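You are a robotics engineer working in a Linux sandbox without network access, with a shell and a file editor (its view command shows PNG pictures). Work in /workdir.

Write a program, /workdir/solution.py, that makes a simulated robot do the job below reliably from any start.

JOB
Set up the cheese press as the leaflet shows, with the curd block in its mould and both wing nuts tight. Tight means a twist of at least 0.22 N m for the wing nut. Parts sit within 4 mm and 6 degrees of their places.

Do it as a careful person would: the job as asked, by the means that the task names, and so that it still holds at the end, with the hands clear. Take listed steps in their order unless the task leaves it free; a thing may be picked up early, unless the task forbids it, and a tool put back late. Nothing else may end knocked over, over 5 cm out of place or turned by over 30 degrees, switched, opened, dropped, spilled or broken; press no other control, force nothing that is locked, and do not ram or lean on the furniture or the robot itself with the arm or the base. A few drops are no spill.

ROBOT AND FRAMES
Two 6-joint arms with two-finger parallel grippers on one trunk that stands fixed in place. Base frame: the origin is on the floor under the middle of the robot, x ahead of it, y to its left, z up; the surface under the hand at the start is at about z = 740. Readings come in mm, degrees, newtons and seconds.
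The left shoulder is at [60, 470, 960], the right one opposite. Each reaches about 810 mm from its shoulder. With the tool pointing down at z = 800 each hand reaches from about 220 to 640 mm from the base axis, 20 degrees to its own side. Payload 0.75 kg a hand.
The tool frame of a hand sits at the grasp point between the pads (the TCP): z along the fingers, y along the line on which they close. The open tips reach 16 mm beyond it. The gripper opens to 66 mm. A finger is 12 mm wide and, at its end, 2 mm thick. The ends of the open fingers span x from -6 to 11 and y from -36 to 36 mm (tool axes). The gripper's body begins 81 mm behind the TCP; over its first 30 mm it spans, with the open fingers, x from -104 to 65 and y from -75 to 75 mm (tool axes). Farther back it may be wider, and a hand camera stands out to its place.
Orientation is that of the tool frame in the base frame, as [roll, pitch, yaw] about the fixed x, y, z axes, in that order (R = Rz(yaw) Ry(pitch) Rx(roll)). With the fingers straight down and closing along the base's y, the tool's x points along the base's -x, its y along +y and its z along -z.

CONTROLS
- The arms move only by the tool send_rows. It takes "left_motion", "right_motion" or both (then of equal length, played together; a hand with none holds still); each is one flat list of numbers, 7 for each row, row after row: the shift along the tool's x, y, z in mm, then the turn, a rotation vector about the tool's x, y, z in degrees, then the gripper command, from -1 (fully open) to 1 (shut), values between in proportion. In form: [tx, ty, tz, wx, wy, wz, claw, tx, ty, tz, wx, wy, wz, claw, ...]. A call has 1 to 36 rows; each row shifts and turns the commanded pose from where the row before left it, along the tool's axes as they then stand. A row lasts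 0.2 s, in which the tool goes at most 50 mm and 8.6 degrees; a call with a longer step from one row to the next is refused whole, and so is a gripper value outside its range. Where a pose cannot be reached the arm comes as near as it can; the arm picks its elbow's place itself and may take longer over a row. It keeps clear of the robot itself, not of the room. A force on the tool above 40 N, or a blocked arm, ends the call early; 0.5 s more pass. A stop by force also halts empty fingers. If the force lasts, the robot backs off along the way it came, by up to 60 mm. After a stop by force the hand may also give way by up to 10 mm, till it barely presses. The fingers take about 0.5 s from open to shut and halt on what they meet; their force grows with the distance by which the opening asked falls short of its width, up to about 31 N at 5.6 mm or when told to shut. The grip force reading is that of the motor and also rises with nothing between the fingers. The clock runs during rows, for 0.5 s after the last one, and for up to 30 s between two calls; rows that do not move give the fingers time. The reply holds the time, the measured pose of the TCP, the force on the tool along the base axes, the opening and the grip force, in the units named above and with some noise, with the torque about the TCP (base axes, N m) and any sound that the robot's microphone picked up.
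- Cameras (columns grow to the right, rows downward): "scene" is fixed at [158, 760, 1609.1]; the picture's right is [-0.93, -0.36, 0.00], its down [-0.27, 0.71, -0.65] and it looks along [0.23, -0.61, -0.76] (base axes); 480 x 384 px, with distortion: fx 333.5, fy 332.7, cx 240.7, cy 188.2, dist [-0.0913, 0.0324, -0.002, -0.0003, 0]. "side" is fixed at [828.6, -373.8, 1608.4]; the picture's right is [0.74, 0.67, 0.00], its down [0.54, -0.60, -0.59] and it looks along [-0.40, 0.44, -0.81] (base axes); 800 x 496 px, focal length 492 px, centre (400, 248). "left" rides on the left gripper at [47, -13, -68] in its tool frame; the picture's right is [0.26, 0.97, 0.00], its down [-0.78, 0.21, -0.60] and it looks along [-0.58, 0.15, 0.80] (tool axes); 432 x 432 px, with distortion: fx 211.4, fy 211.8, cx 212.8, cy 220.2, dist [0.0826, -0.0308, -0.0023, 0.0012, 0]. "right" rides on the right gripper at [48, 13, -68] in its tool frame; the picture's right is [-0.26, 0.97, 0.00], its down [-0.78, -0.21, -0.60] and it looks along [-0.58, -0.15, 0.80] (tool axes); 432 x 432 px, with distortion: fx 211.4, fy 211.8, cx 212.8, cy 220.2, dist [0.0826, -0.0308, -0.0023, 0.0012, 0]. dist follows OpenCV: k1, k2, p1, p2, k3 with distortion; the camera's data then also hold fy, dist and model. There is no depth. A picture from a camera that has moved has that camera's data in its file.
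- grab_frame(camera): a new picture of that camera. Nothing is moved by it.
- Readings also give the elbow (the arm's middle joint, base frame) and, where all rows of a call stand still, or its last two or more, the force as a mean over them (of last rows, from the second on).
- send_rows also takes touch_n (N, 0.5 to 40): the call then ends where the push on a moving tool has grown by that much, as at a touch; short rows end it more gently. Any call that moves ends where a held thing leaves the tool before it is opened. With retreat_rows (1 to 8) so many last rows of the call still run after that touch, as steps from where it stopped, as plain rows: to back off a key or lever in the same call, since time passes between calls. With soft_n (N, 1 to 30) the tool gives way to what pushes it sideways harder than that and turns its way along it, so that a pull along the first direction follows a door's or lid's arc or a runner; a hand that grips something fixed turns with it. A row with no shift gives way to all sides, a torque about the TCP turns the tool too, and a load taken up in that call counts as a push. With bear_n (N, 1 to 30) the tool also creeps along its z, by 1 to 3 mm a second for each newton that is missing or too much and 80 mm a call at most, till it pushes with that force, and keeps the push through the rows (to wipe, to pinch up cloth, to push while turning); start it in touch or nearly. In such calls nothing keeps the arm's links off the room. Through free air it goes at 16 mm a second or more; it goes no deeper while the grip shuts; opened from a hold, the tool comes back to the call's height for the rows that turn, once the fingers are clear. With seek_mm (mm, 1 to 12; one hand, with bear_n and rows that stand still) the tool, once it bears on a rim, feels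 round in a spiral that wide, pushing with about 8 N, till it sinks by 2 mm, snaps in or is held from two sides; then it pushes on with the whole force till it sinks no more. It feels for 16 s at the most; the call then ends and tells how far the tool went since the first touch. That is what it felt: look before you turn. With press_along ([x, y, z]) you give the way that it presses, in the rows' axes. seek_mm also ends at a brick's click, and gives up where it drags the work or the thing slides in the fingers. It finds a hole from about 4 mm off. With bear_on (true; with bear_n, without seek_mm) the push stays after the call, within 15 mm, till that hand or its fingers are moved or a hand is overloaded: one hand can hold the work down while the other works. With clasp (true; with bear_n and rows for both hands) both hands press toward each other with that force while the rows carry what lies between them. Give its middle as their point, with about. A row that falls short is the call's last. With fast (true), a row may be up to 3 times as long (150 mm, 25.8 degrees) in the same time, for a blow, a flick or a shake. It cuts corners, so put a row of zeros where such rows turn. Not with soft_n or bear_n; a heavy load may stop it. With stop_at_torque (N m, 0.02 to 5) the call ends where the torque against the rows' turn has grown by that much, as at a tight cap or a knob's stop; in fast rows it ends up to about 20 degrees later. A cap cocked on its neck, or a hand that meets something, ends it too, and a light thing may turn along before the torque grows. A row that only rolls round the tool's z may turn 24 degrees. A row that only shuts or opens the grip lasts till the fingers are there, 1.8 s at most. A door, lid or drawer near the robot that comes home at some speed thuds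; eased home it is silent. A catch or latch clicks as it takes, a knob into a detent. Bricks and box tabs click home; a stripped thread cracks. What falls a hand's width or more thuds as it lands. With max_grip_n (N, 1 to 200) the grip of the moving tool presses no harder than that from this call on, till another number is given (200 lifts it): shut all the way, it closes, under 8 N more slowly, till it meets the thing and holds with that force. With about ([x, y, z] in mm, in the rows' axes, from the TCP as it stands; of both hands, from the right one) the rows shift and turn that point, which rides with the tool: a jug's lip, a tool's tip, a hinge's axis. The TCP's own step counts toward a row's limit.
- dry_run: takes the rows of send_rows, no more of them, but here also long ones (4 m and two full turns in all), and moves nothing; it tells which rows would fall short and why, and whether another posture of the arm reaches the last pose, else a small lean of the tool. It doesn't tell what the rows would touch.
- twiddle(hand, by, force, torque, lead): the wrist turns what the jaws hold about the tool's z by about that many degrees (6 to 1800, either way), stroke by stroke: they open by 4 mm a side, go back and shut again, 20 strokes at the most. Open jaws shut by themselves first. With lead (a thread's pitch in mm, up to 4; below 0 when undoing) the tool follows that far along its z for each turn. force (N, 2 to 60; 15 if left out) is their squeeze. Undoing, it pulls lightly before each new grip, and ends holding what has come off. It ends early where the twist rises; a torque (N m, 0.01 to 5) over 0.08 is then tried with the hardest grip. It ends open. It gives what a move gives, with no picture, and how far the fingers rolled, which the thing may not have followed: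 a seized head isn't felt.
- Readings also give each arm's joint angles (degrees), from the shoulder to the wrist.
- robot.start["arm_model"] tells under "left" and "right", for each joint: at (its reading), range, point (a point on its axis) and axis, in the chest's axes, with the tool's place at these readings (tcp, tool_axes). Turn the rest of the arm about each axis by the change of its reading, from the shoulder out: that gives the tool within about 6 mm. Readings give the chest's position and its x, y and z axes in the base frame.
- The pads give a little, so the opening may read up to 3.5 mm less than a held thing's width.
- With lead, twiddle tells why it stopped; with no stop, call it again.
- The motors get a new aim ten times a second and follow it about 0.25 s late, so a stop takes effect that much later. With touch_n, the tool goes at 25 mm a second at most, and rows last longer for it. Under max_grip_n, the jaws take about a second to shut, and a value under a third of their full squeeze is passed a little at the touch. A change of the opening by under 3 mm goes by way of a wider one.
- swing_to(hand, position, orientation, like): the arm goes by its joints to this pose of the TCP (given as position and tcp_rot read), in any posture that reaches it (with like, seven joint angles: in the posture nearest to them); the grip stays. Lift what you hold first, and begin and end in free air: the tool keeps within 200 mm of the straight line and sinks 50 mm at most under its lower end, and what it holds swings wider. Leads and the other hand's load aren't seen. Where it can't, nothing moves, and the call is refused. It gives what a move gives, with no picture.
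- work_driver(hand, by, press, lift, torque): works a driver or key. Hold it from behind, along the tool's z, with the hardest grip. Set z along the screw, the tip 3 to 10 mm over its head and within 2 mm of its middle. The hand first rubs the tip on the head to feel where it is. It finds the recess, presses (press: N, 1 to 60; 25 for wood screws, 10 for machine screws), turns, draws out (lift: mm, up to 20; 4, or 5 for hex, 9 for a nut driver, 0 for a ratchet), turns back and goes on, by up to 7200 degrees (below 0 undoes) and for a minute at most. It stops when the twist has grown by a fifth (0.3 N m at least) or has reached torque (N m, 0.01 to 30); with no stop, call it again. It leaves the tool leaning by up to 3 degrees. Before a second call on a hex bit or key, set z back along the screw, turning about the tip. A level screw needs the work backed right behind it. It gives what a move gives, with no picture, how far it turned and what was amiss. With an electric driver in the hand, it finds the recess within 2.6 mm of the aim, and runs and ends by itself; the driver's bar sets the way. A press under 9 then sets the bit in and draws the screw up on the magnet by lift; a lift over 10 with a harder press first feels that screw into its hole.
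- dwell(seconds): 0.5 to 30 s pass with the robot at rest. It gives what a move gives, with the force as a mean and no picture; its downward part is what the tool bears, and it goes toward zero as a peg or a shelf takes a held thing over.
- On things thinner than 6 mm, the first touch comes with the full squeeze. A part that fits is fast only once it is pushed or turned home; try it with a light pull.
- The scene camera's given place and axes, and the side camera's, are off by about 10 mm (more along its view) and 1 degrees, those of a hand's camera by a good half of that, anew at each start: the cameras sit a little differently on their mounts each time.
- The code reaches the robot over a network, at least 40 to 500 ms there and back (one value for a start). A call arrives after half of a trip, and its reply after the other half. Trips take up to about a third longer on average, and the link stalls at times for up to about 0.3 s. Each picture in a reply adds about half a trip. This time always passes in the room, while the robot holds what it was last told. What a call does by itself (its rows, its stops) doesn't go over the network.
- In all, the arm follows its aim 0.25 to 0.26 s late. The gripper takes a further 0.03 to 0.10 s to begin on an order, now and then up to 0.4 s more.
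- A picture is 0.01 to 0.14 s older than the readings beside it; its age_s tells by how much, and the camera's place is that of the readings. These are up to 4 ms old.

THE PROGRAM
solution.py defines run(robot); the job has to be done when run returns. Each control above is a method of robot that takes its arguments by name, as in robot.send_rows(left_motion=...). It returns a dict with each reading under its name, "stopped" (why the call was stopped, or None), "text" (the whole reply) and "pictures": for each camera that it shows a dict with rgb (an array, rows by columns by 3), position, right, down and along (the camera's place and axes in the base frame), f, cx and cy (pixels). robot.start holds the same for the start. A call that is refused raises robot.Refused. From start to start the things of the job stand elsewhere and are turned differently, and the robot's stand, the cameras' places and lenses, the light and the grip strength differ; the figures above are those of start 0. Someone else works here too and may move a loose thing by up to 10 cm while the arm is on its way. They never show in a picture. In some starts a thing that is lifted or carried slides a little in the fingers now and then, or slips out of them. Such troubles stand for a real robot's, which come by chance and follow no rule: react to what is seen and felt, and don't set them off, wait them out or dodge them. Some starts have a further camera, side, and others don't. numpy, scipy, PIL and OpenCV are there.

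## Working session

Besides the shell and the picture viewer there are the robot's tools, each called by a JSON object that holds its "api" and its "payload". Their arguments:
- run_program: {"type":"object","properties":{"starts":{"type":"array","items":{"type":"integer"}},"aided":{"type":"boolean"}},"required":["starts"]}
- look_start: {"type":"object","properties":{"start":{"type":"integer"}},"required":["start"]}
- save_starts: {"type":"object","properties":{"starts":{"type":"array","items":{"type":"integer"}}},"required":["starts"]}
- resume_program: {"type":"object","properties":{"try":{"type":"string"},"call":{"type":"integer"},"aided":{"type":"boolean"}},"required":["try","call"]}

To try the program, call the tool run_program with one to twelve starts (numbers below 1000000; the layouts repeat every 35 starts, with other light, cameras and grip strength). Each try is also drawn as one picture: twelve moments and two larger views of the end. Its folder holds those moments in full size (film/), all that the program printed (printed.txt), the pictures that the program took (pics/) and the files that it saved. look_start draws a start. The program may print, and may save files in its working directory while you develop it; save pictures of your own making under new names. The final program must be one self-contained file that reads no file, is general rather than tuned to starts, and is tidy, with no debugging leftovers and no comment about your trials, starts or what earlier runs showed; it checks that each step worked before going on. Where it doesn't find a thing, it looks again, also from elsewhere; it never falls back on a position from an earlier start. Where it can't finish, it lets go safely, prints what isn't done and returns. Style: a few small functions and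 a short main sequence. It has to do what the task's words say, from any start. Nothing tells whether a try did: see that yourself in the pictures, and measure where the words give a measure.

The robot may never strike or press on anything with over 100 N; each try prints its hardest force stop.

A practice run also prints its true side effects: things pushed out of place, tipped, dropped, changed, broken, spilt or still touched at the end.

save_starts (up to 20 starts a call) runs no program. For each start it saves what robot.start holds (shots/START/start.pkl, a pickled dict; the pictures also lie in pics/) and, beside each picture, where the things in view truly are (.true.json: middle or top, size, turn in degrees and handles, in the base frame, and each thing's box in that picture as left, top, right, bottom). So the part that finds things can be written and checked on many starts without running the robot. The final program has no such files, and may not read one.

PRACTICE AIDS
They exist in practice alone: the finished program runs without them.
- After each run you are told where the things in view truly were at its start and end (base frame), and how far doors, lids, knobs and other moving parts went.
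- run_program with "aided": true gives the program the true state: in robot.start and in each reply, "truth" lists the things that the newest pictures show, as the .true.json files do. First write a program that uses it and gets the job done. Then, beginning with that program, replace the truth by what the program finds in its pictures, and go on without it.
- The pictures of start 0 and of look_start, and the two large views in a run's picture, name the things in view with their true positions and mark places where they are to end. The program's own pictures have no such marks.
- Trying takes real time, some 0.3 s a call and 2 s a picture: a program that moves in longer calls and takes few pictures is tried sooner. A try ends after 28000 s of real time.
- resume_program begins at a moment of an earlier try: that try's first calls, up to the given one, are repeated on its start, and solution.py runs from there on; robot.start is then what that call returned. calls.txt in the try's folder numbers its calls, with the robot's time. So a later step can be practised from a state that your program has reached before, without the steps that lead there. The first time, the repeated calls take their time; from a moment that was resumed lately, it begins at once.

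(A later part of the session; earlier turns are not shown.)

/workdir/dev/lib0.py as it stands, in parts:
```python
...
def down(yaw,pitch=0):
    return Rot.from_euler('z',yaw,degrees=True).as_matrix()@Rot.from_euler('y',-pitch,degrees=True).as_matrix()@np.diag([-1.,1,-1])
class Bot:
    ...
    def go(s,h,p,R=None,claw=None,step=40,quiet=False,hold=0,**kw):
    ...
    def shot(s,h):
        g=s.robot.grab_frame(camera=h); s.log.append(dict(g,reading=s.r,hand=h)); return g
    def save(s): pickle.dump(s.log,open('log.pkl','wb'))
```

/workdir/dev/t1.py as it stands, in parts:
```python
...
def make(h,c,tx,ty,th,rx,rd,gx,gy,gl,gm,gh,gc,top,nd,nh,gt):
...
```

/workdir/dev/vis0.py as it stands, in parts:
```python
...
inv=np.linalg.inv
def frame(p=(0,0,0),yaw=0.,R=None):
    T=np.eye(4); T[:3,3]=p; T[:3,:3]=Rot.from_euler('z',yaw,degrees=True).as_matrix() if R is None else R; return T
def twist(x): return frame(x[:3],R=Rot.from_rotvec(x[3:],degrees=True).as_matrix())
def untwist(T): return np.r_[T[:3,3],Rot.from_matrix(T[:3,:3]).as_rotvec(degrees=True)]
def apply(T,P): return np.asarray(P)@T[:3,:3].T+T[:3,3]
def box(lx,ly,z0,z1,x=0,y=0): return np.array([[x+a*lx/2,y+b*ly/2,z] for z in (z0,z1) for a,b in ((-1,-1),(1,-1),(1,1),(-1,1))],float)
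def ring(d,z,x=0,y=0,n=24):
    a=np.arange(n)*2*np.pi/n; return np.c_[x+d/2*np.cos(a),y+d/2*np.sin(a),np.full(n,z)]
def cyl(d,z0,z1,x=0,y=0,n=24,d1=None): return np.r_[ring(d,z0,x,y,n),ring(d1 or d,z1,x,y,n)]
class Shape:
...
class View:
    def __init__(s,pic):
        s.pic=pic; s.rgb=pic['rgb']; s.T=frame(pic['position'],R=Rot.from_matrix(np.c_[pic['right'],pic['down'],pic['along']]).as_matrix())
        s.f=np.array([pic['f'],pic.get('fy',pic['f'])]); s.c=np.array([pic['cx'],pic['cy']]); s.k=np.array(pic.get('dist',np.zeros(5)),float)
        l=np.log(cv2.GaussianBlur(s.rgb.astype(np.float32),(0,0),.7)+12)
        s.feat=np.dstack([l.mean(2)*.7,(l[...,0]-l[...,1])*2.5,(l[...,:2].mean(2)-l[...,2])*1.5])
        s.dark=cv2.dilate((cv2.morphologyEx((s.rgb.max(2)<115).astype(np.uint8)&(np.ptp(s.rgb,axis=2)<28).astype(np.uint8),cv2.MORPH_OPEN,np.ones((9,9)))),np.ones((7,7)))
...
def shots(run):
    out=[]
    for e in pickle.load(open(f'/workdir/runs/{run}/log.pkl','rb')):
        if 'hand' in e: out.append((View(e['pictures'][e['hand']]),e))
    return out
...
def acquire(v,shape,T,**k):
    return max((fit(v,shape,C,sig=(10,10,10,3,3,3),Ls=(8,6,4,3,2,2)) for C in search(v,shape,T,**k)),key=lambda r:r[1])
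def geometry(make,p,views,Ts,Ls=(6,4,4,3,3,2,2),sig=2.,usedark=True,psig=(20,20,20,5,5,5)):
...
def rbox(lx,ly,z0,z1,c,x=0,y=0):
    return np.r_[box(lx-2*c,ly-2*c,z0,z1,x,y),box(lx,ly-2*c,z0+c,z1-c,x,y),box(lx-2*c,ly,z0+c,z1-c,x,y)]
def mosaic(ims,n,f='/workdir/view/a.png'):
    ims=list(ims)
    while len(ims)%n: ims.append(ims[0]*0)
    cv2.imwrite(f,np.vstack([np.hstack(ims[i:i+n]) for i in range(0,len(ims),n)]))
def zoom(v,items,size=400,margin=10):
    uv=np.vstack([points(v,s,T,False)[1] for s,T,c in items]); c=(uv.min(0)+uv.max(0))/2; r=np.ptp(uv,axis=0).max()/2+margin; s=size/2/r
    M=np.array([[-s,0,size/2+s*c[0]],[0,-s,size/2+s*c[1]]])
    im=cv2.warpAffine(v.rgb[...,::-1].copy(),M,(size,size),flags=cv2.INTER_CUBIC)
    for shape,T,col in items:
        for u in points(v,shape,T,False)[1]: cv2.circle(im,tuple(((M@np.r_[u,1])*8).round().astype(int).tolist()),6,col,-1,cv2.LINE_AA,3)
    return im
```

View /workdir/view/a.png

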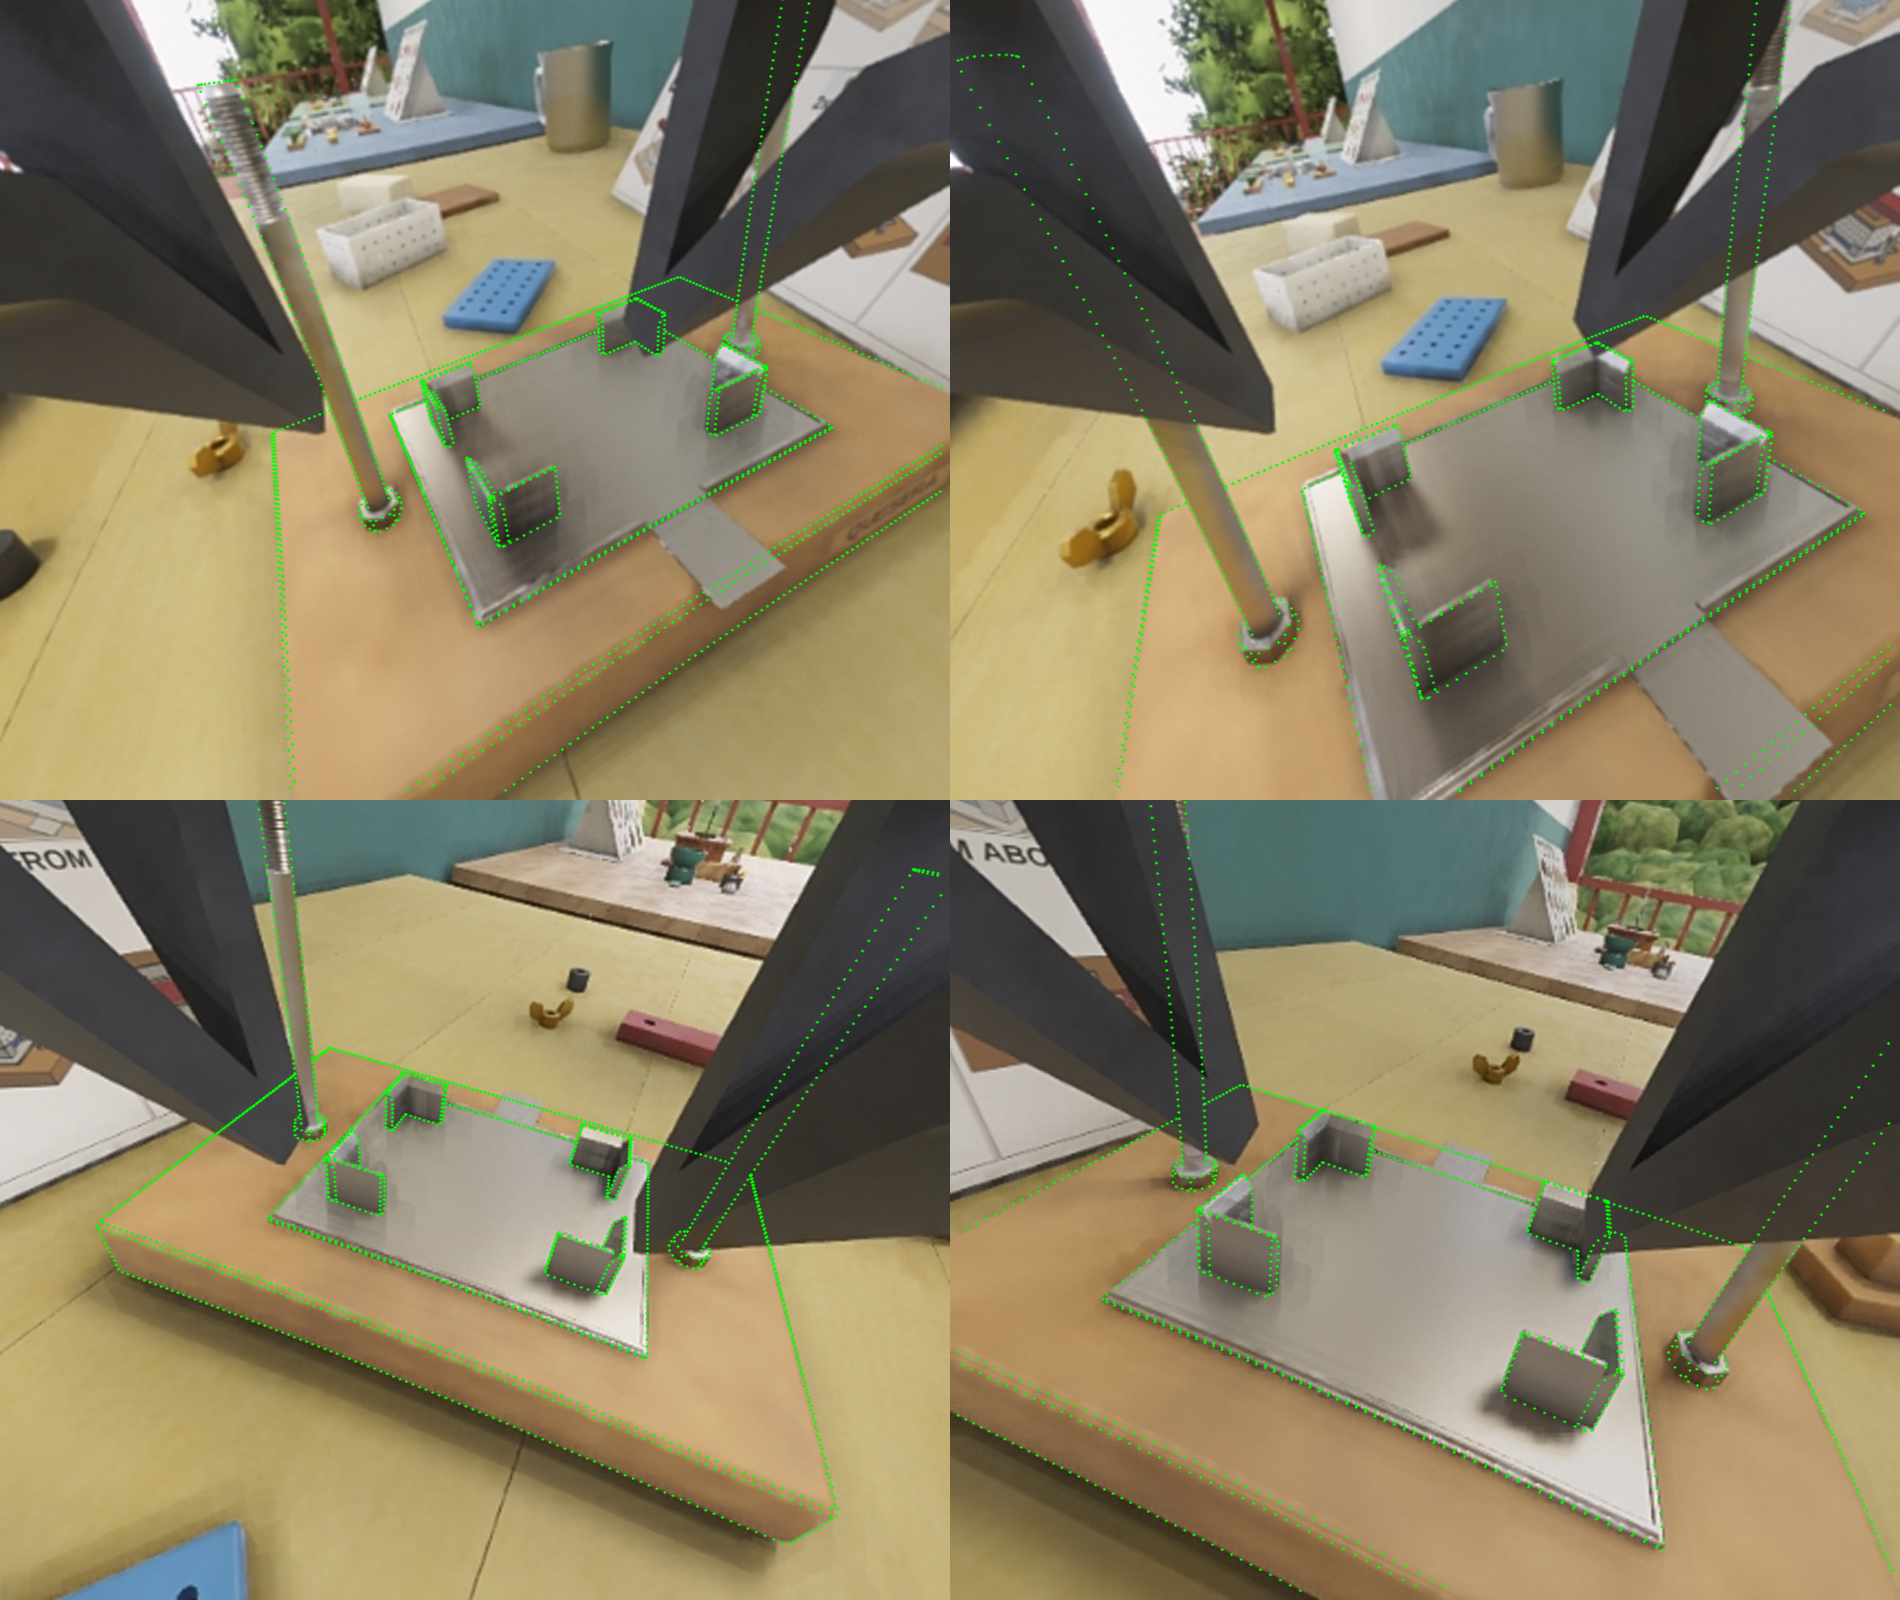

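```bash
cd /workdir; cat > dev/t2.py <<'E'
import sys; sys.path.insert(0,'dev')
from vis0 import *
S=shots('004_start0')
def corr(k):
    v,e=S[k]; a=(-2,-8,0,5.3,2.2,-2.2) if e['hand']=='right' else (-1,-2,-4,-3.3,2.8,3.2)
    return frame(v.T[:3,3]+a[:3],R=twist(np.array(a,float))[:3,:3]@v.T[:3,:3])
out=[]
def job(make,p,W,ks,usedark=True,Ls=(6,6,4,4,3,3,2,2),psig=(20,20,20,3,3,3),**kw):
    V=[S[k][0] for k in ks]; sh=make(**p)
    if not usedark:
        for v in V: v.dark=v.dark*0
    Ts=[acquire(S[k][0],sh,inv(corr(k))@W,top=6,**kw)[0] for k in ks]
    p,Ts=geometry(make,p,V,Ts,Ls=Ls,sig=2,psig=psig)
    sh=make(**p)
    for k,T in zip(ks,Ts): print(k,untwist(inv(W)@corr(k)@T).round(1))
    out.extend(zoom(v,[(sh,T,(0,255,0))],380) for v,T in zip(V,Ts))
job(lambda px,py,d,c:Shape([rbox(104,58,0,12,c)],[ring(d,12,i*px,j*py,8) for i in range(-3,4) for j in (-1,0,1)],step=2),dict(px=13,py=16,d=5,c=.6),frame((525,228,740),-131),(20,21,22))
job(lambda t,c:Shape([box(104,t,0,50,0,29-t/2),box(104,t,0,50,0,t/2-29),box(t,58-2*t,0,50,52-t/2),box(t,58-2*t,0,50,t/2-52)],step=2),dict(t=4,c=0),frame((450,363,740),28),(16,17,18))
job(lambda c:Shape([rbox(92,46,0,40,c)],step=2),dict(c=1.5),frame((459,534,752),130),(19,))
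job(lambda h,lx,ly,c:Shape([rbox(94,48,0,h,c),rbox(lx,ly,h,40,c)],step=2),dict(h=14,lx=66,ly=24,c=.6),frame((301,-108,740),-159),(0,1,2))
job(lambda d,x,c:Shape([rbox(220,36,0,18,c)],[ring(d,18,x),ring(d,18,-x)],step=2),dict(d=11,x=90,c=.6),frame((376,-235,740),-2),(3,4))
job(lambda d:Shape([cyl(22,0,20)],[ring(d,20)],step=1),dict(d=10),frame((551,-316,740),0),(8,9),usedark=False,Ls=(3,3,2,2),step=2,yaws=(0,))
mosaic(out,5)
E
time python3 dev/t2.py
```

```text
{'px': '13.44+-0.03', 'py': '17.07+-0.08', 'd': '4.10+-0.09', 'c': '0.10+-0.06'} [0.64 0.95 0.8 ]
20 [ 4.5 -5.1 -2.4  0.5 -1.8 -1.1]
21 [11.5 -4.9 -4.8 -1.2 -0.6 -0. ]
22 [ 1.6 -2.1 -1.9  2.6  0.2  1.2]
{'t': '3.50+-0.06', 'c': '0.00+-2.00'} [0.74 0.58 0.62]
16 [-10.3   5.3  -2.9   0.5   0.8  -1. ]
17 [-13.4   2.3  -4.    0.6   1.4  -1.3]
18 [-3.4  3.  -0.2  0.6  1.1 -1. ]
{'c': '0.86+-0.21'} [0.66]
19 [ 8.6  8.7 -5.   0.7 -1.4 -1.2]
{'h': '13.35+-0.36', 'lx': '63.25+-0.32', 'ly': '22.55+-0.24', 'c': '-0.20+-0.15'} [0.58 0.6  0.55]
0 [ 0.8  2.9 -5.7 -0.9  1.2  2.5]
1 [-3.4  3.6 -7.7  0.5  1.7  2.5]
2 [-1.7 -2.4 -2.2 -1.4  0.6  2.7]
{'d': '9.15+-0.19', 'x': '88.28+-0.17', 'c': '0.01+-0.05'} [0.98 0.93]
3 [-4.1 -5.2 -5.1  1.8  1.9  2.8]
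4 [-2.1  0.1 -7.5  2.   1.5  3.5]
{'d': '8.89+-0.22'} [0.87 0.89]
8 [-3.  -3.  -9.3  0.5  0.4 -2.2]
9 [ 0.2  5.5 -9.8  1.8  0.9 -0.7]
real	0m8.158s
user	0m8.098s
sys	0m0.218s
```

View /workdir/view/a.png

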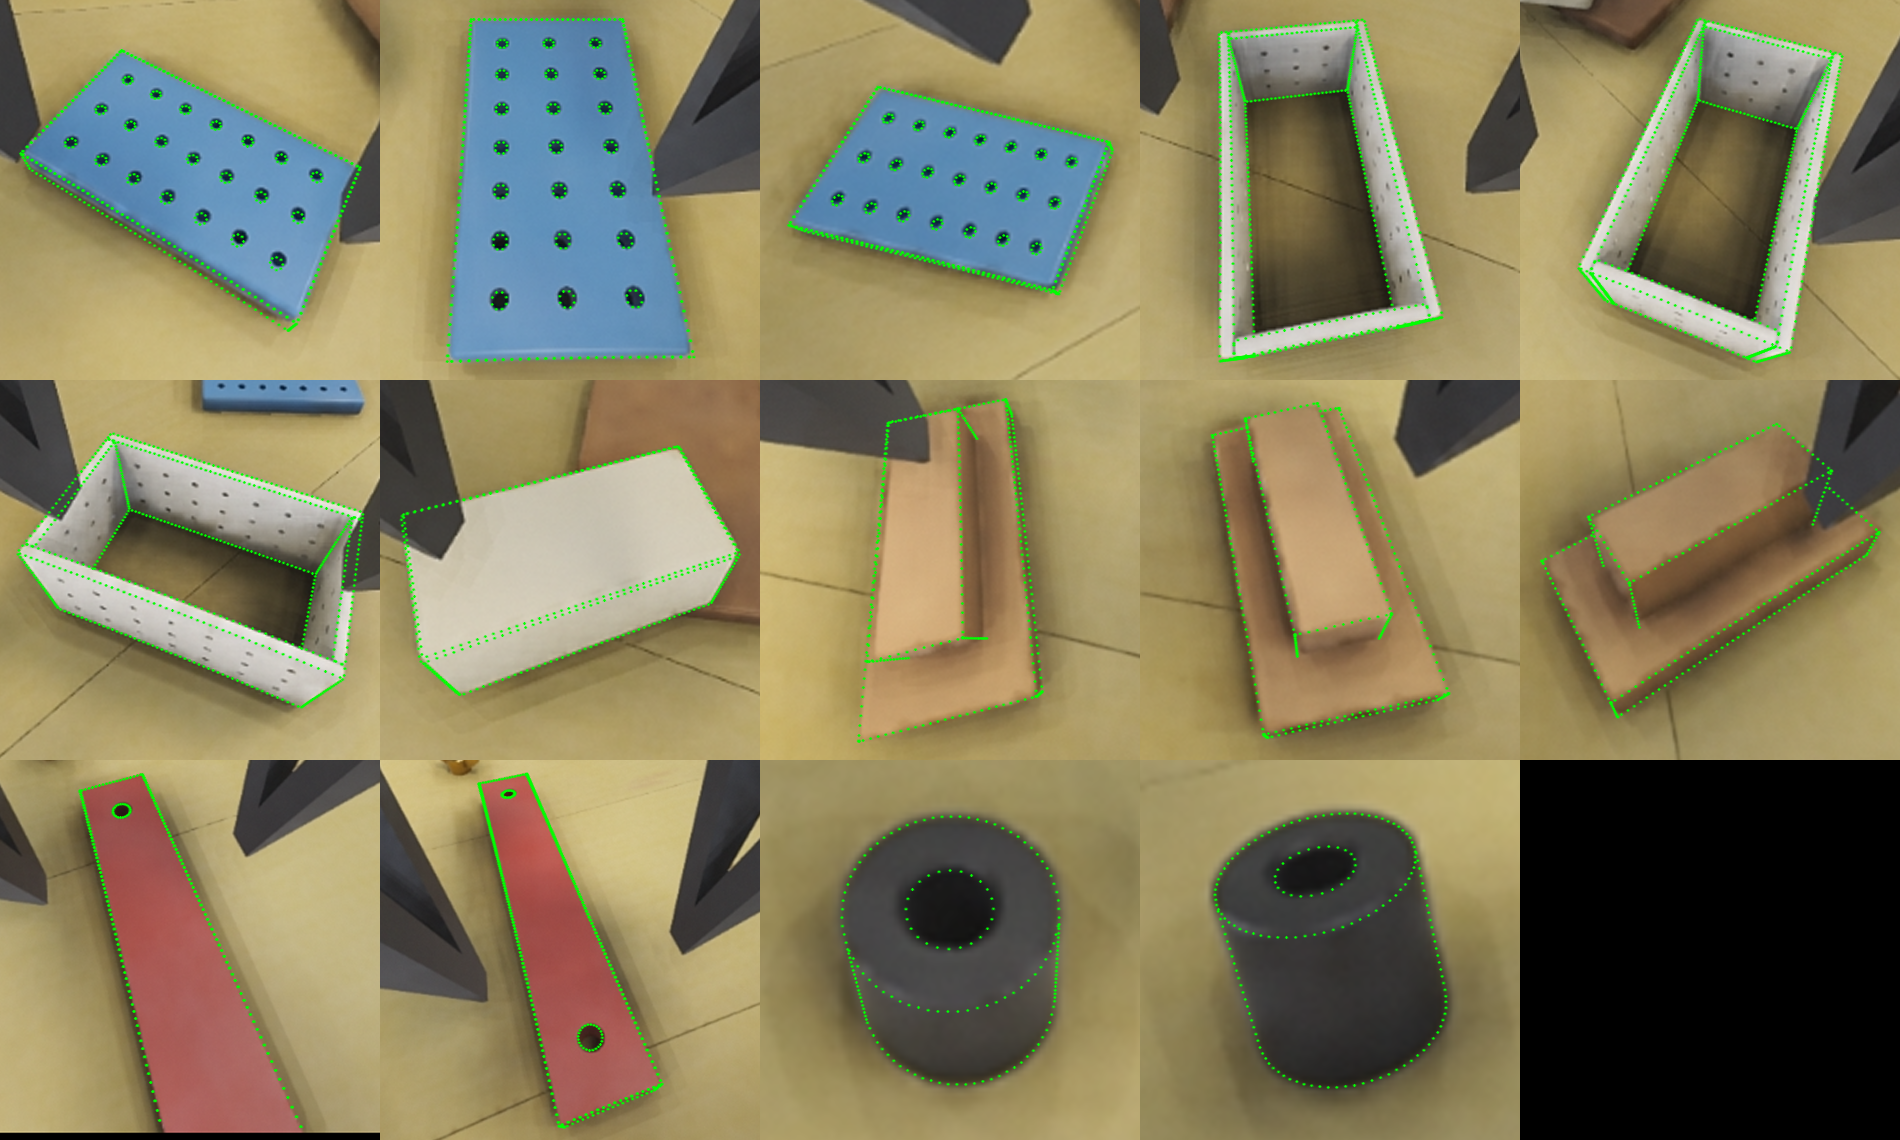

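```bash
cd /workdir
cat > dev/kin0.py <<'E'
import sys; sys.path.insert(0,'/workdir/dev')
from vis0 import *
J=[0,1,3,4,5,6]
def readpose(r,h): return frame(r[h+'_position'],R=Rot.from_euler('xyz',r[h+'_tcp_rot'],degrees=True).as_matrix())
class Kin:
    def __init__(s,start,h):
        m=start['arm_model'][h]; C=frame(start['chest position'],R=np.array(start['chest axes']).T)
        s.at=np.array(m['at'])[J]; s.point=apply(C,np.array(m['point'])[J]); s.axis=np.array(m['axis'])[J]@C[:3,:3].T
        s.axis/=np.linalg.norm(s.axis,axis=1,keepdims=True)
        s.tool=C@frame(m['tcp'],R=Rot.from_matrix(np.array(m['tool_axes']).T).as_matrix())
    def fk(s,q,full=False):
        T=np.eye(4); P=[];A=[]
        for R,p,a in zip(Rot.from_rotvec(s.axis*(q-s.at)[:,None],degrees=True).as_matrix(),s.point,s.axis):
            P.append(apply(T,p));A.append(T[:3,:3]@a); T=T@frame(p-R@p,R=R)
        return (T@s.tool,np.array(P),np.array(A)) if full else T@s.tool
    def ik(s,T,q):
        q=np.array(q,float)
        for i in range(20):
            F,P,A=s.fk(q,True); Jm=np.r_[np.radians(np.cross(A,F[:3,3]-P)).T,A.T]
            e=np.r_[T[:3,3]-F[:3,3],Rot.from_matrix(T[:3,:3]@F[:3,:3].T).as_rotvec(degrees=True)]
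            q+=np.linalg.solve(Jm.T@Jm+1e-4*np.eye(6),Jm.T@e)
            if abs(e).max()<1e-3: break
        return q
if __name__=='__main__':
    np.set_printoptions(suppress=True,linewidth=200)
    st=pickle.load(open('shots/0/start.pkl','rb')); K={h:Kin(st,h) for h in ('left','right')}
    prev={}
    for n,e in enumerate(pickle.load(open('runs/004_start0/log.pkl','rb'))):
        if 'cmd' not in e: continue
        h,p,R=e['cmd']; q=np.array(e[h+'_joint angles'])[J]; k=K[h]
        qr=k.ik(readpose(e,h),q); qc=k.ik(frame(p,R=R),q)
        if h in prev and (n<32 or n>58 and n<80 and n%2 or n>86): print(h[0],'dcmd',(qc-prev[h][0]).round(2),'dq',(qr-prev[h][1]).round(2),'err',(qr-qc).round(2),'fk',abs(qr-q).max().round(2))
        prev[h]=qc,qr
E
python3 dev/kin0.py | sed 's/  */ /g'
```

```text
r dcmd [-0. 0. -0. 0. 0. -0.] dq [ 0.02 0.04 0.06 -0. -0.1 0.02] err [ 0.34 -0.68 -0.25 0.01 0.43 0.64] fk 0.09
r dcmd [ 0. 0.18 -0.3 0. 0.12 0. ] dq [ 0.02 0.2 -0.03 -0. 0.03 -0.08] err [ 0.36 -0.66 0.02 0.01 0.34 0.56] fk 0.11
r dcmd [ 0. 0.18 -0.3 0. 0.12 0. ] dq [-0.04 0.35 0.01 -0.01 -0.06 -0.04] err [ 0.31 -0.5 0.34 0. 0.16 0.51] fk 0.04
r dcmd [ 0. 0.18 -0.3 0. 0.12 0. ] dq [-0.02 0.2 -0.36 0. 0.05 -0.02] err [ 0.29 -0.48 0.29 0. 0.09 0.49] fk 0.09
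r dcmd [ 0. 0.18 -0.31 0. 0.12 0. ] dq [-0.08 0.21 -0.2 0. -0.01 -0.08] err [ 0.2 -0.46 0.39 0. -0.04 0.4 ] fk 0.13
r dcmd [ 0. 0.18 -0.31 0. 0.12 0. ] dq [ 0. 0.05 -0.1 0. 0.05 -0.1 ] err [ 0.2 -0.59 0.6 0. -0.11 0.3 ] fk 0.14
r dcmd [ 0. 0.18 -0.31 0. 0.12 0. ] dq [-0.05 0.35 -0.61 0. 0.15 -0.05] err [ 0.15 -0.43 0.31 0.01 -0.08 0.25] fk 0.12
r dcmd [ 0. 0.19 -0.31 0. 0.12 0. ] dq [-0.02 0.22 -0.3 0. 0.09 -0.02] err [ 0.12 -0.39 0.31 0.01 -0.12 0.22] fk 0.11
r dcmd [ 0. 0.19 -0.31 0. 0.13 0. ] dq [ 0.03 0.22 -0.38 -0. 0.17 0.03] err [ 0.15 -0.36 0.24 0.01 -0.08 0.25] fk 0.15
r dcmd [-0. -0.19 0.31 -0. -0.13 -0. ] dq [ 0. 0.02 -0.05 -0. 0.03 0. ] err [ 0.15 -0.16 -0.12 0.01 0.08 0.25] fk 0.15
r dcmd [-0. -0.19 0.31 -0. -0.12 -0. ] dq [-0.05 0.02 -0.03 0.11 0.01 -0.09] err [ 0.11 0.05 -0.46 0.11 0.22 0.17] fk 0.13
r dcmd [-0. -0.18 0.31 -0. -0.12 -0. ] dq [ 0.01 -0.01 0.03 -0. -0.03 0.01] err [ 0.12 0.22 -0.74 0.11 0.32 0.18] fk 0.09
r dcmd [-0. -0.18 0.31 -0. -0.12 -0. ] dq [ 0. -0.1 0.52 -0. -0.33 0. ] err [ 0.13 0.31 -0.52 0.11 0.11 0.19] fk 0.04
r dcmd [-0. -0.18 0.31 -0. -0.12 -0. ] dq [-0.03 -0.02 0.34 -0.01 -0.12 -0.03] err [ 0.1 0.48 -0.49 0.1 0.12 0.17] fk 0.06
r dcmd [-0. -0.18 0.3 -0. -0.12 -0. ] dq [ 0.02 -0.05 0.49 -0.01 -0.14 0.02] err [ 0.13 0.61 -0.3 0.1 0.1 0.2 ] fk 0.06
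r dcmd [-0. -0.18 0.3 -0. -0.12 -0. ] dq [-0. 0.01 0.33 -0.01 -0.14 -0. ] err [ 0.13 0.8 -0.27 0.09 0.08 0.2 ] fk 0.14
r dcmd [-0. -0.18 0.3 -0. -0.12 -0. ] dq [-0.06 0.06 0.04 -0.01 0.1 -0.06] err [ 0.07 1.05 -0.54 0.08 0.29 0.14] fk 0.07
r dcmd [-0. -0.18 0.3 -0. -0.12 -0. ] dq [-0.02 -0.21 0.39 -0. -0.08 -0.02] err [ 0.06 1.02 -0.45 0.08 0.33 0.13] fk 0.08
r dcmd [-0. -0.18 0.3 -0. -0.12 -0. ] dq [ 0.01 -0.03 0.08 0. -0.06 0.01] err [ 0.07 1.18 -0.67 0.08 0.39 0.14] fk 0.12
r dcmd [-0. -0.18 0.3 -0. -0.12 -0. ] dq [-0.01 -0.3 0.5 -0. -0.2 -0.01] err [ 0.06 1.06 -0.47 0.08 0.31 0.13] fk 0.1
r dcmd [-0. -0.18 0.3 -0. -0.12 -0. ] dq [ 0. -0.22 0.43 0. -0.21 0. ] err [ 0.06 1.02 -0.33 0.08 0.22 0.14] fk 0.07
r dcmd [-0. -0.18 0.3 -0. -0.12 -0. ] dq [-0.01 -0.36 0.37 -0. -0.01 -0.01] err [ 0.06 0.84 -0.26 0.08 0.32 0.13] fk 0.09
r dcmd [-0. -0.18 0.3 -0. -0.12 -0. ] dq [-0. -0.05 0.09 -0. -0.03 -0. ] err [ 0.06 0.97 -0.47 0.08 0.4 0.14] fk 0.11
r dcmd [ 0. 0.18 -0.3 0. 0.12 0. ] dq [-0. -0.05 0.05 0. -0.11 -0. ] err [ 0.06 0.74 -0.12 0.08 0.18 0.13] fk 0.06
r dcmd [ 0. 0.18 -0.3 0. 0.12 0. ] dq [-0.01 0.01 -0.03 -0. 0.02 -0.01] err [0.05 0.57 0.15 0.08 0.09 0.12] fk 0.09
r dcmd [ 0. 0.18 -0.3 0. 0.12 0. ] dq [-0.02 -0.04 -0.13 0.01 -0.04 -0.02] err [ 0.03 0.35 0.32 0.09 -0.07 0.1 ] fk 0.04
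r dcmd [ 0. 0.18 -0.3 0. 0.12 0. ] dq [ 0.02 -0.05 -0.25 0.01 -0. 0.02] err [ 0.04 0.12 0.37 0.1 -0.19 0.11] fk 0.06
r dcmd [ 0. 0.18 -0.3 0. 0.12 0. ] dq [ 0.03 0.04 -0.33 0. 0.19 0.03] err [ 0.07 -0.02 0.34 0.1 -0.12 0.13] fk 0.07
r dcmd [ 0. 0.18 -0.3 0. 0.12 0. ] dq [-0.03 0.02 -0.33 0. 0.22 -0.03] err [ 0.03 -0.18 0.31 0.1 -0.02 0.1 ] fk 0.13
r dcmd [ 0.12 -0.01 0.01 0. -0. 0.12] dq [ 0. 0.01 -0.06 -0. 0.05 0. ] err [-0.09 -0.17 0.24 0.1 0.03 -0.02] fk 0.1
r dcmd [ 0. -0.07 -0.09 0. 0.16 -0. ] dq [ 0.01 0.01 -0.02 -0. 0.01 0.01] err [-0.12 -0.03 0.1 0.11 -0.17 -0.06] fk 0.05
r dcmd [ 0. -0.07 -0.09 0. 0.16 -0. ] dq [ 0.02 0.1 -0.17 -0.01 0.27 0.02] err [-0.09 0.18 0.16 0.1 -0.13 -0.03] fk 0.09
r dcmd [ 0. -0.07 -0.09 0. 0.16 -0. ] dq [-0.03 0.01 -0.11 -0.01 0.3 -0.02] err [-0.11 0.27 0.26 0.09 -0.03 -0.04] fk 0.06
r dcmd [ 0. -0.06 -0.1 0. 0.16 -0. ] dq [ 0.01 -0.03 -0.01 0. 0.04 0.01] err [-0.1 0.37 0.41 0.09 -0.17 -0.03] fk 0.08
r dcmd [-0. 0.06 0.1 -0. -0.16 0. ] dq [ 0. 0.03 -0.11 -0. 0.08 0. ] err [-0.07 0.35 0.36 0.08 -0. 0. ] fk 0.03
r dcmd [-0. 0.07 0.1 -0. -0.16 0. ] dq [-0.02 0.02 -0.03 0.01 -0.29 -0.02] err [-0.09 0.22 0.07 0.09 0.12 -0.02] fk 0.13
r dcmd [-0. 0.07 0.09 -0. -0.16 0. ] dq [ 0.02 0.01 -0.02 0. -0.09 0.02] err [-0.08 0.07 -0.1 0.1 0.13 -0.01] fk 0.11
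r dcmd [ 0. 0.07 0.09 -0. -0.16 0. ] dq [-0.02 0. 0.04 0. -0.14 -0.02] err [-0.09 -0.1 -0.16 0.11 0.06 -0.03] fk 0.11
r dcmd [-0. 0.07 0.09 -0. -0.16 0. ] dq [ 0.01 -0.04 0.1 0. -0.17 0.01] err [-0.09 -0.22 -0.32 0.12 0.25 -0.03] fk 0.06
r dcmd [-0. 0.07 0.09 -0. -0.16 0. ] dq [-0. -0.01 0.07 0. -0.06 -0. ] err [-0.1 -0.35 -0.46 0.13 0.21 -0.05] fk 0.03
r dcmd [-0. 0.07 0.09 -0. -0.16 0. ] dq [ 0.03 0.12 -0.06 -0. 0.04 0.03] err [-0.08 -0.34 -0.62 0.13 0.36 -0.02] fk 0.13
r dcmd [ 6.57 -1.73 18.17 0.02 -16.44 21.56] dq [ 6.49 -1.01 17.65 0.01 -15.72 21.16] err [-0.12 0.82 -0.43 0.1 0.43 -0.38] fk 0.05
r dcmd [ 8.29 3.67 -4.12 0.01 0.45 8.28] dq [ 8.2 2.75 -4.25 0.01 0.4 8.3 ] err [-0.2 -0.1 -0.56 0.1 0.38 -0.36] fk 0.14
r dcmd [ -2.19 -2.54 7.01 -0.07 -4.48 -72.14] dq [ -1.75 -1.19 6.51 -0.32 -4.06 -71.05] err [ 0.23 1.25 -1.06 -0.15 0.8 0.73] fk 0.14
r dcmd [-23.37 3.61 -4.11 0.08 0.51 76.58] dq [-23.36 1.88 -2.55 0.67 -0.53 75.3 ] err [ 0.24 -0.47 0.51 0.44 -0.25 -0.55] fk 0.15
r dcmd [ 10.03 -11.82 21.45 0.02 -9.63 10.02] dq [ 9.62 -10.72 20.75 -0.23 -9.54 10.04] err [-0.17 0.63 -0.19 0.2 -0.15 -0.52] fk 0.09
r dcmd [-14.15 33.14 -60.26 -0.04 27.14 -34.12] dq [-14.11 32.6 -59.81 0.33 27.06 -33.85] err [-0.13 0.09 0.26 0.57 -0.22 -0.25] fk 0.08
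r dcmd [ -0.45 -1.46 0.8 -0.06 0.62 -80.43] dq [ 0.04 -0.06 -0.24 -0.28 1.1 -79.75] err [ 0.36 1.49 -0.78 0.34 0.25 0.43] fk 0.12
r dcmd [ -2.8 -11.11 24.26 13.68 -30.61 37.6 ] dq [ -2.9 -11.14 24.31 13.87 -30.34 36.8 ] err [ 0.26 1.46 -0.73 0.53 0.51 -0.37] fk 0.08
r dcmd [ -7.57 5.24 -10.66 -13.62 22.92 42. ] dq [ -7.71 3.68 -9.91 -13.13 22.37 41.88] err [ 0.12 -0.1 0.03 1.03 -0.04 -0.48] fk 0.11
r dcmd [ 2.57 -13.29 32.96 -24.8 -48.18 25.54] dq [ 2.49 -12.09 32.21 -22.83 -47.56 23.7 ] err [ 0.05 1.1 -0.73 3. 0.58 -2.32] fk 0.21
r dcmd [ 14.51 -5.34 -34.69 24.78 68.54 -43.46] dq [ 14.64 -7.1 -33.44 22.02 67.95 -40.69] err [ 0.18 -0.66 0.52 0.23 -0.02 0.44] fk 0.02
r dcmd [ 14.75 18.17 -28.71 -0.77 0.58 14.8 ] dq [ 14.89 17.78 -27.32 -0.79 -0.28 14.25] err [ 0.32 -1.05 1.92 0.21 -0.88 -0.11] fk 0.05
r dcmd [ 3.64 -11.04 23.13 -2.42 -21.9 4.74] dq [ 3.61 -8.62 20.68 -2.63 -20.64 4.77] err [ 0.29 1.36 -0.53 0.01 0.37 -0.07] fk 0.08
r dcmd [ -8.69 14.14 -9.74 19.32 2.06 -60.94] dq [ -8.82 12.73 -9.59 19.14 1.96 -60.53] err [ 0.16 -0.04 -0.38 -0.17 0.28 0.33] fk 0.15
r dcmd [ -0.41 7.53 -11.13 4. 0.5 -1.29] dq [ -0.12 7.34 -10.92 3.88 0.49 -0.96] err [ 0.45 -0.23 -0.16 -0.29 0.27 0.66] fk 0.14
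r dcmd [-2.25 -9.84 -0.7 -0.86 10.68 1.56] dq [-2.36 -7.95 -0.56 -0.43 10.41 1.02] err [ 0.34 1.66 -0.02 0.14 0. 0.12] fk 0.1
r dcmd [-11.36 -46.57 57.59 -19.24 5.27 81.79] dq [-11.7 -48.06 58.09 -18.78 4.62 81.03] err [-0. 0.17 0.49 0.6 -0.65 -0.64] fk 0.07
l dcmd [-10.42 34.47 -11.21 -0.01 -23.26 -10.43] dq [-10.74 34.25 -11.37 0.2 -22.84 -10.98] err [ 0.18 -0.27 -0.06 0.25 0.68 -0.06] fk 0.04
l dcmd [ 0.84 -1.73 5.21 0.03 -3.5 28.83] dq [ 0.68 -0.62 5.07 0.32 -3.97 28.75] err [ 0.02 0.84 -0.19 0.55 0.21 -0.13] fk 0.09
l dcmd [ -3.65 2.09 -3.42 -0.08 1.32 -93.6 ] dq [ -3.37 0.83 -2.65 0.09 1. -93.21] err [ 0.3 -0.42 0.57 0.72 -0.12 0.25] fk 0.09
l dcmd [-20.83 -2.24 1.23 0.03 1.02 41.15] dq [-21.17 -1.04 1.54 0.3 0.4 39.95] err [-0.04 0.78 0.88 0.99 -0.74 -0.94] fk 0.05
l dcmd [ 35.1 21.15 -30.22 0.01 9.07 5.09] dq [ 35.3 20.14 -30.57 -0.42 9.73 6.24] err [ 0.16 -0.24 0.53 0.56 -0.08 0.2 ] fk 0.07
l dcmd [ 0.47 4.35 -3.94 0.05 -0.43 60.45] dq [ 0.12 4.66 -4.61 0.06 0.04 59.59] err [-0.18 0.07 -0.14 0.57 0.39 -0.65] fk 0.05
l dcmd [ 11.31 -11. -10.45 -0.05 21.47 -63.67] dq [ 11.4 -10.52 -9.18 -0.44 20.72 -62.93] err [-0.09 0.56 1.13 0.18 -0.36 0.09] fk 0.12
l dcmd [ -4.39 4.37 9.5 12.65 -23.62 -46.89] dq [ -4.19 3.46 8.47 12.43 -23.36 -47. ] err [ 0.11 -0.35 0.1 -0.04 -0.09 -0.01] fk 0.14
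l dcmd [ 0.35 4.25 -1.2 10.65 -8.66 -6.54] dq [ 0.19 4.69 -1.27 10.19 -8. -5.92] err [-0.04 0.09 0.02 -0.5 0.56 0.61] fk 0.08
l dcmd [-1.86 -8.69 -4.57 -2.68 12.98 3.91] dq [-1.54 -7.18 -4.36 -2.04 12.36 3.39] err [ 0.28 1.6 0.24 0.14 -0.05 0.08] fk 0.08
l dcmd [ -3.08 -34.37 36. -20.59 14.01 85.52] dq [ -3.18 -35.44 35.45 -20.26 14.04 85.33] err [ 0.19 0.52 -0.31 0.47 -0.02 -0.11] fk 0.07
l dcmd [-0. 0. -0. 0. 0. -0.] dq [-0.02 -0.12 0.13 0. -0.02 0.08] err [ 0.18 0.41 -0.17 0.47 -0.04 -0.02] fk 0.12
l dcmd [ 0. 0. -0. -0. 0. 0.] dq [-0.02 -0.16 0.24 -0.04 0.05 -0.11] err [ 0.16 0.25 0.07 0.43 0.01 -0.13] fk 0.09
l dcmd [0. 0. 0. 0. 0. 0.] dq [ 0.01 0. -0.02 -0.09 0.07 0.03] err [ 0.17 0.25 0.05 0.35 0.08 -0.1 ] fk 0.07
l dcmd [-0. 0. -0. 0. 0. -0.] dq [-0.13 -0.09 0.11 0.05 0.07 -0.14] err [ 0.04 0.16 0.15 0.4 0.16 -0.24] fk 0.08
l dcmd [-0. 0. -0. 0. 0. -0.] dq [-0.02 -0. -0.04 -0. 0.04 -0.02] err [ 0.02 0.16 0.12 0.4 0.2 -0.26] fk 0.04
```

```bash
cd /workdir; python3 - <<'E'
import re
s=open('dev/vis0.py').read()
s=s.replace("""l=np.log(cv2.GaussianBlur(s.rgb.astype(np.float32),(0,0),.7)+12)""","""l=cv2.GaussianBlur(s.rgb.astype(np.float32),(0,0),.7)/130""")
open('dev/vis0.py','w').write(s)
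E
cat > dev/t3.py <<'E'
import sys; sys.path.insert(0,'dev')
from kin0 import *
np.set_printoptions(suppress=True,linewidth=200)
S=shots('004_start0')
def make(h,lx,ly,z0,tx,ty,th,rd,gx,gy,gl,gm,gh,top,nd,nh,gt,rx=88):
    z=h+1.5; gc=5
    G=[]
    for a in (1,-1):
        for b in (1,-1):
            pr=[(0,z),(-gt,z),(-gt,gh-gc),(-.7,gh),(0,gh)]
            G.append(np.array([(a*x,b*(gy+u),w) for u,w in pr for x in (gx,gx-gl)]))
            G.append(np.array([(a*(gx+u),b*y,w) for u,w in pr for y in (gy,gy-gm)]))
    return Shape([box(lx,ly,z0,h),box(tx,ty,h,h+th),cyl(rd,h,top,rx),cyl(rd,h,top,-rx),cyl(nd,h,h+nh,rx,n=6),cyl(nd,h,h+nh,-rx,n=6)]+G,step=2.5)
p=dict(h=29,lx=248,ly=148,z0=1,tx=144,ty=102.5,th=1.5,rd=8,gx=57,gy=34.5,gl=22.5,gm=19,gh=53,top=171,nd=15,nh=6,gt=3.5)
ks=(11,12,13,14,15,22,23,24,25)
V=[S[k][0] for k in ks]
_,Ts=pickle.load(open('dev/basefit2.pkl','rb'))
p,Ts=geometry(make,p,V,Ts,Ls=(4,4,3,3,2,2,2,2),sig=1)
E
python3 dev/t3.py; sed -i 's/^mosaic(out,5)/pass/' dev/t2.py; python3 dev/t2.py | grep '{'
cat dev/lib0.py > solution.py; cat >> solution.py <<'E'
def run(robot):
    b=Bot(robot)
    b.go('left',[300,400,1000],down(0))
    h='right'
    b.go(h,[350,-60,1000],down(45,0)); b.shot(h)
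    b.go(h,[365,-25,900],down(55,55),hold=2); b.shot(h)
    b.go(h,[385,0,810],down(55,55),hold=2); b.shot(h)
    b.go(h,[412,31,800],down(55,55),hold=2); b.shot(h)
    b.go(h,[412,31,800],claw=1,hold=4); b.shot(h)
    for k in range(1,7):
        r=b.go(h,[412-10*k,31-15*k,800],step=8,hold=2); b.shot(h); print([ (t['centre'],t['yaw'],t['tilt']) for t in b.log[-1]['truth'] if t['name']=='press base'])
    b.go(h,b.cmd[h][0],claw=-1,hold=4)
    b.go(h,b.cmd[h][0]+[-30,-40,30]);b.go(h,b.cmd[h][0]+[0,0,150]); b.shot(h)
    b.save()
E
```

```text
{'h': '28.68+-0.51', 'lx': '247.58+-0.17', 'ly': '147.80+-0.14', 'z0': '0.35+-0.53', 'tx': '143.68+-0.10', 'ty': '103.27+-0.09', 'th': '2.27+-0.09', 'rd': '7.75+-0.05', 'gx': '57.04+-0.05', 'gy': '34.42+-0.06', 'gl': '23.03+-0.12', 'gm': '18.60+-0.15', 'gh': '53.47+-0.50', 'top': '171.51+-0.51', 'nd': '14.68+-0.14', 'nh': '6.80+-0.16', 'gt': '3.65+-0.13'} [0.63 0.6  0.66 0.67 0.68 0.78 0.72 0.7  0.75]
{'px': '13.40+-0.03', 'py': '17.12+-0.07', 'd': '4.77+-0.09', 'c': '0.18+-0.06'} [0.69 0.97 0.9 ]
{'t': '3.24+-0.05', 'c': '0.00+-2.00'} [0.79 0.63 0.66]
{'c': '1.03+-0.21'} [0.66]
{'h': '12.62+-0.42', 'lx': '62.64+-0.33', 'ly': '22.14+-0.25', 'c': '-0.30+-0.14'} [0.54 0.63 0.42]
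{'d': '9.92+-0.18', 'x': '88.30+-0.16', 'c': '0.00+-0.05'} [1.   0.94]
{'d': '9.10+-0.31'} [0.76 0.77]
```

{"api": "run_program", "payload": {"starts": [0], "aided": true}}

```text
start 0: the program ran to its end; ended at 33 s after 27 calls; force stops 0; side effects: none; picture: runs/005_start0/film.png
truly, at the start (base frame, mm): press base middle [501.0, 44.0, 827.0], turned 8.0 degrees; drain grid middle [525.0, 228.0, 746.0], turned -131.0 degrees; cheese mould middle [450.0, 363.0, 765.0], turned 28.0 degrees; curd block middle [459.0, 534.0, 772.0], turned 130.0 degrees; press block middle [301.0, -108.0, 760.0], turned -159.0 degrees; cross bar middle [376.0, -235.0, 749.0], turned -2.0 degrees; spacer sleeve middle [551.0, -316.0, 750.0], turned 72.0 degrees; spacer sleeve middle [250.0, 99.0, 750.0], turned -51.0 degrees; wing nut middle [332.0, 134.0, 752.0], turned -102.0 degrees; wing nut middle [548.0, -208.0, 752.0], turned 49.0 degrees
truly, at the end (base frame, mm): press base middle [501.0, 44.0, 827.0], turned 8.0 degrees; drain grid middle [525.0, 228.0, 746.0], turned -131.0 degrees; cheese mould middle [450.0, 363.0, 765.0], turned 28.0 degrees; curd block middle [459.0, 534.0, 772.0], turned 130.0 degrees; press block middle [301.0, -108.0, 760.0], turned -159.0 degrees; cross bar middle [376.0, -235.0, 749.0], turned -2.0 degrees; spacer sleeve middle [551.0, -316.0, 750.0], turned 72.0 degrees; spacer sleeve middle [250.0, 99.0, 750.0], turned -51.0 degrees; wing nut middle [332.0, 134.0, 752.0], turned -102.0 degrees; wing nut middle [548.0, -208.0, 752.0], turned 49.0 degrees; curd board middle [533.0, 516.0, 746.0], turned -76.0 degrees
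left t 1.9 cmd [ 300.  400. 1000.] err [-3.5 -1.8 -0.8] [-0.1  0.3 -0.1] F [2.9, -1.1, 0.9] w 65.8 0.1 None []
right t 3.9 cmd [ 350.  -60. 1000.] err [-0.4 -1.   3. ] [-0.  -0.1 -0.4] F [-3.6, -5.7, -2.0] w 65.9 0.0 None []
right t 6.9 cmd [365. -25. 900.] err [ 2.2 -2.6 17.5] [-3.7  3.2 -0.9] F [-0.7, 0.6, 1.1] w 65.9 0.0 None ["right hand out of reach, approached as far as the arm can: row 7 (row 7: the arm can't take that pose from this posture; short by 10.0 mm and 5.0 degrees)"]
right t 8.7 cmd [385.   0. 810.] err [-18.  -25.7  92.2] [-4.2  3.6 -0.5] F [-1.4, -1.2, 2.2] w 65.9 0.0 None ["right hand out of reach, approached as far as the arm can: row 1 (row 1: the arm can't take that pose from this posture; short by 19.0 mm and 0.0 degrees)"]
right t 10.7 cmd [412.  31. 800.] err [-19.5 -27.3  86. ] [-4.4  3.7 -0.4] F [-2.4, -3.6, 1.1] w 65.9 0.1 None []
right t 13.4 cmd [412.  31. 800.] err [-19.5 -26.9  86.1] [-4.2  3.7 -0.1] F [-1.9, -0.5, 1.6] w 0.0 24.4 None []
right t 15.7 cmd [402.  16. 800.] err [-17.2 -27.1  78.4] [-4.9  4.3 -0.5] F [3.1, 3.8, -2.0] w 0.0 24.5 None []
[([501.0, 44.0, 827.0], 8.0, 0)]
right t 17.9 cmd [392.   1. 800.] err [-17.  -26.9  81.1] [-4.9  4.3 -0.9] F [2.9, 3.0, -1.8] w 0.0 24.7 None []
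[([501.0, 44.0, 827.0], 8.0, 0)]
right t 20.2 cmd [382. -14. 800.] err [-18.5 -24.7  84.1] [-4.9  4.1 -0.8] F [2.4, 3.6, -2.0] w 0.0 24.3 None []
[([501.0, 44.0, 827.0], 8.0, 0)]
right t 22.4 cmd [372. -29. 800.] err [-19.5 -23.8  86.4] [-4.8  4.2 -0.3] F [1.9, 3.3, -2.7] w 0.0 23.9 None []
[([501.0, 44.0, 827.0], 8.0, 0)]
right t 24.7 cmd [362. -44. 800.] err [-18.6 -24.   89.6] [-4.7  4.1 -0.3] F [1.7, 3.9, -1.7] w 0.0 24.9 None []
[([501.0, 44.0, 827.0], 8.0, 0)]
right t 26.9 cmd [352. -59. 800.] err [-19.5 -24.4  90.9] [-4.6  4.2 -0.5] F [2.0, 3.1, -1.8] w 0.0 23.8 None []
[([501.0, 44.0, 827.0], 8.0, 0)]
right t 29.6 cmd [352. -59. 800.] err [-19.9 -24.5  91.1] [-4.6  4.  -0.3] F [0.7, 2.4, -1.1] w 65.9 0.0 None []
right t 30.9 cmd [322. -99. 830.] err [-14.2 -21.1  98.6] [-4.2  3.7 -0.7] F [1.1, 1.9, -2.0] w 65.9 0.1 None []
right t 32.5 cmd [322. -99. 980.] err [-10.3 -10.5  88.4] [-4.8  4.2 -0.5] F [0.8, 1.0, -1.9] w 65.9 0.1 None []
```

```bash
cd /workdir; cat dev/lib0.py > solution.py; cat >> solution.py <<'E'
def run(robot):
    b=Bot(robot)
    b.go('left',[300,400,1000],down(0))
    h='right'
    b.go(h,[350,-60,980],down(55,25))
    b.go(h,[385,0,850],down(55,25),hold=2); b.shot(h)
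    b.go(h,[408,33,850],hold=2); b.shot(h)
    b.go(h,[408,33,850],claw=1,hold=4); b.shot(h)
    for k in range(1,9):
        r=b.go(h,[408-6*k,33-16*k,850],step=6,hold=2); b.shot(h); print([ (t['centre'],t['yaw'],t['tilt']) for t in b.log[-1]['truth'] if t['name']=='press base'])
    b.go(h,b.cmd[h][0],claw=-1,hold=4)
    b.go(h,b.cmd[h][0]+[-20,-30,30]);b.go(h,b.cmd[h][0]+[0,0,120]); b.shot(h)
    b.save()
E
```

```text
(no output)
```

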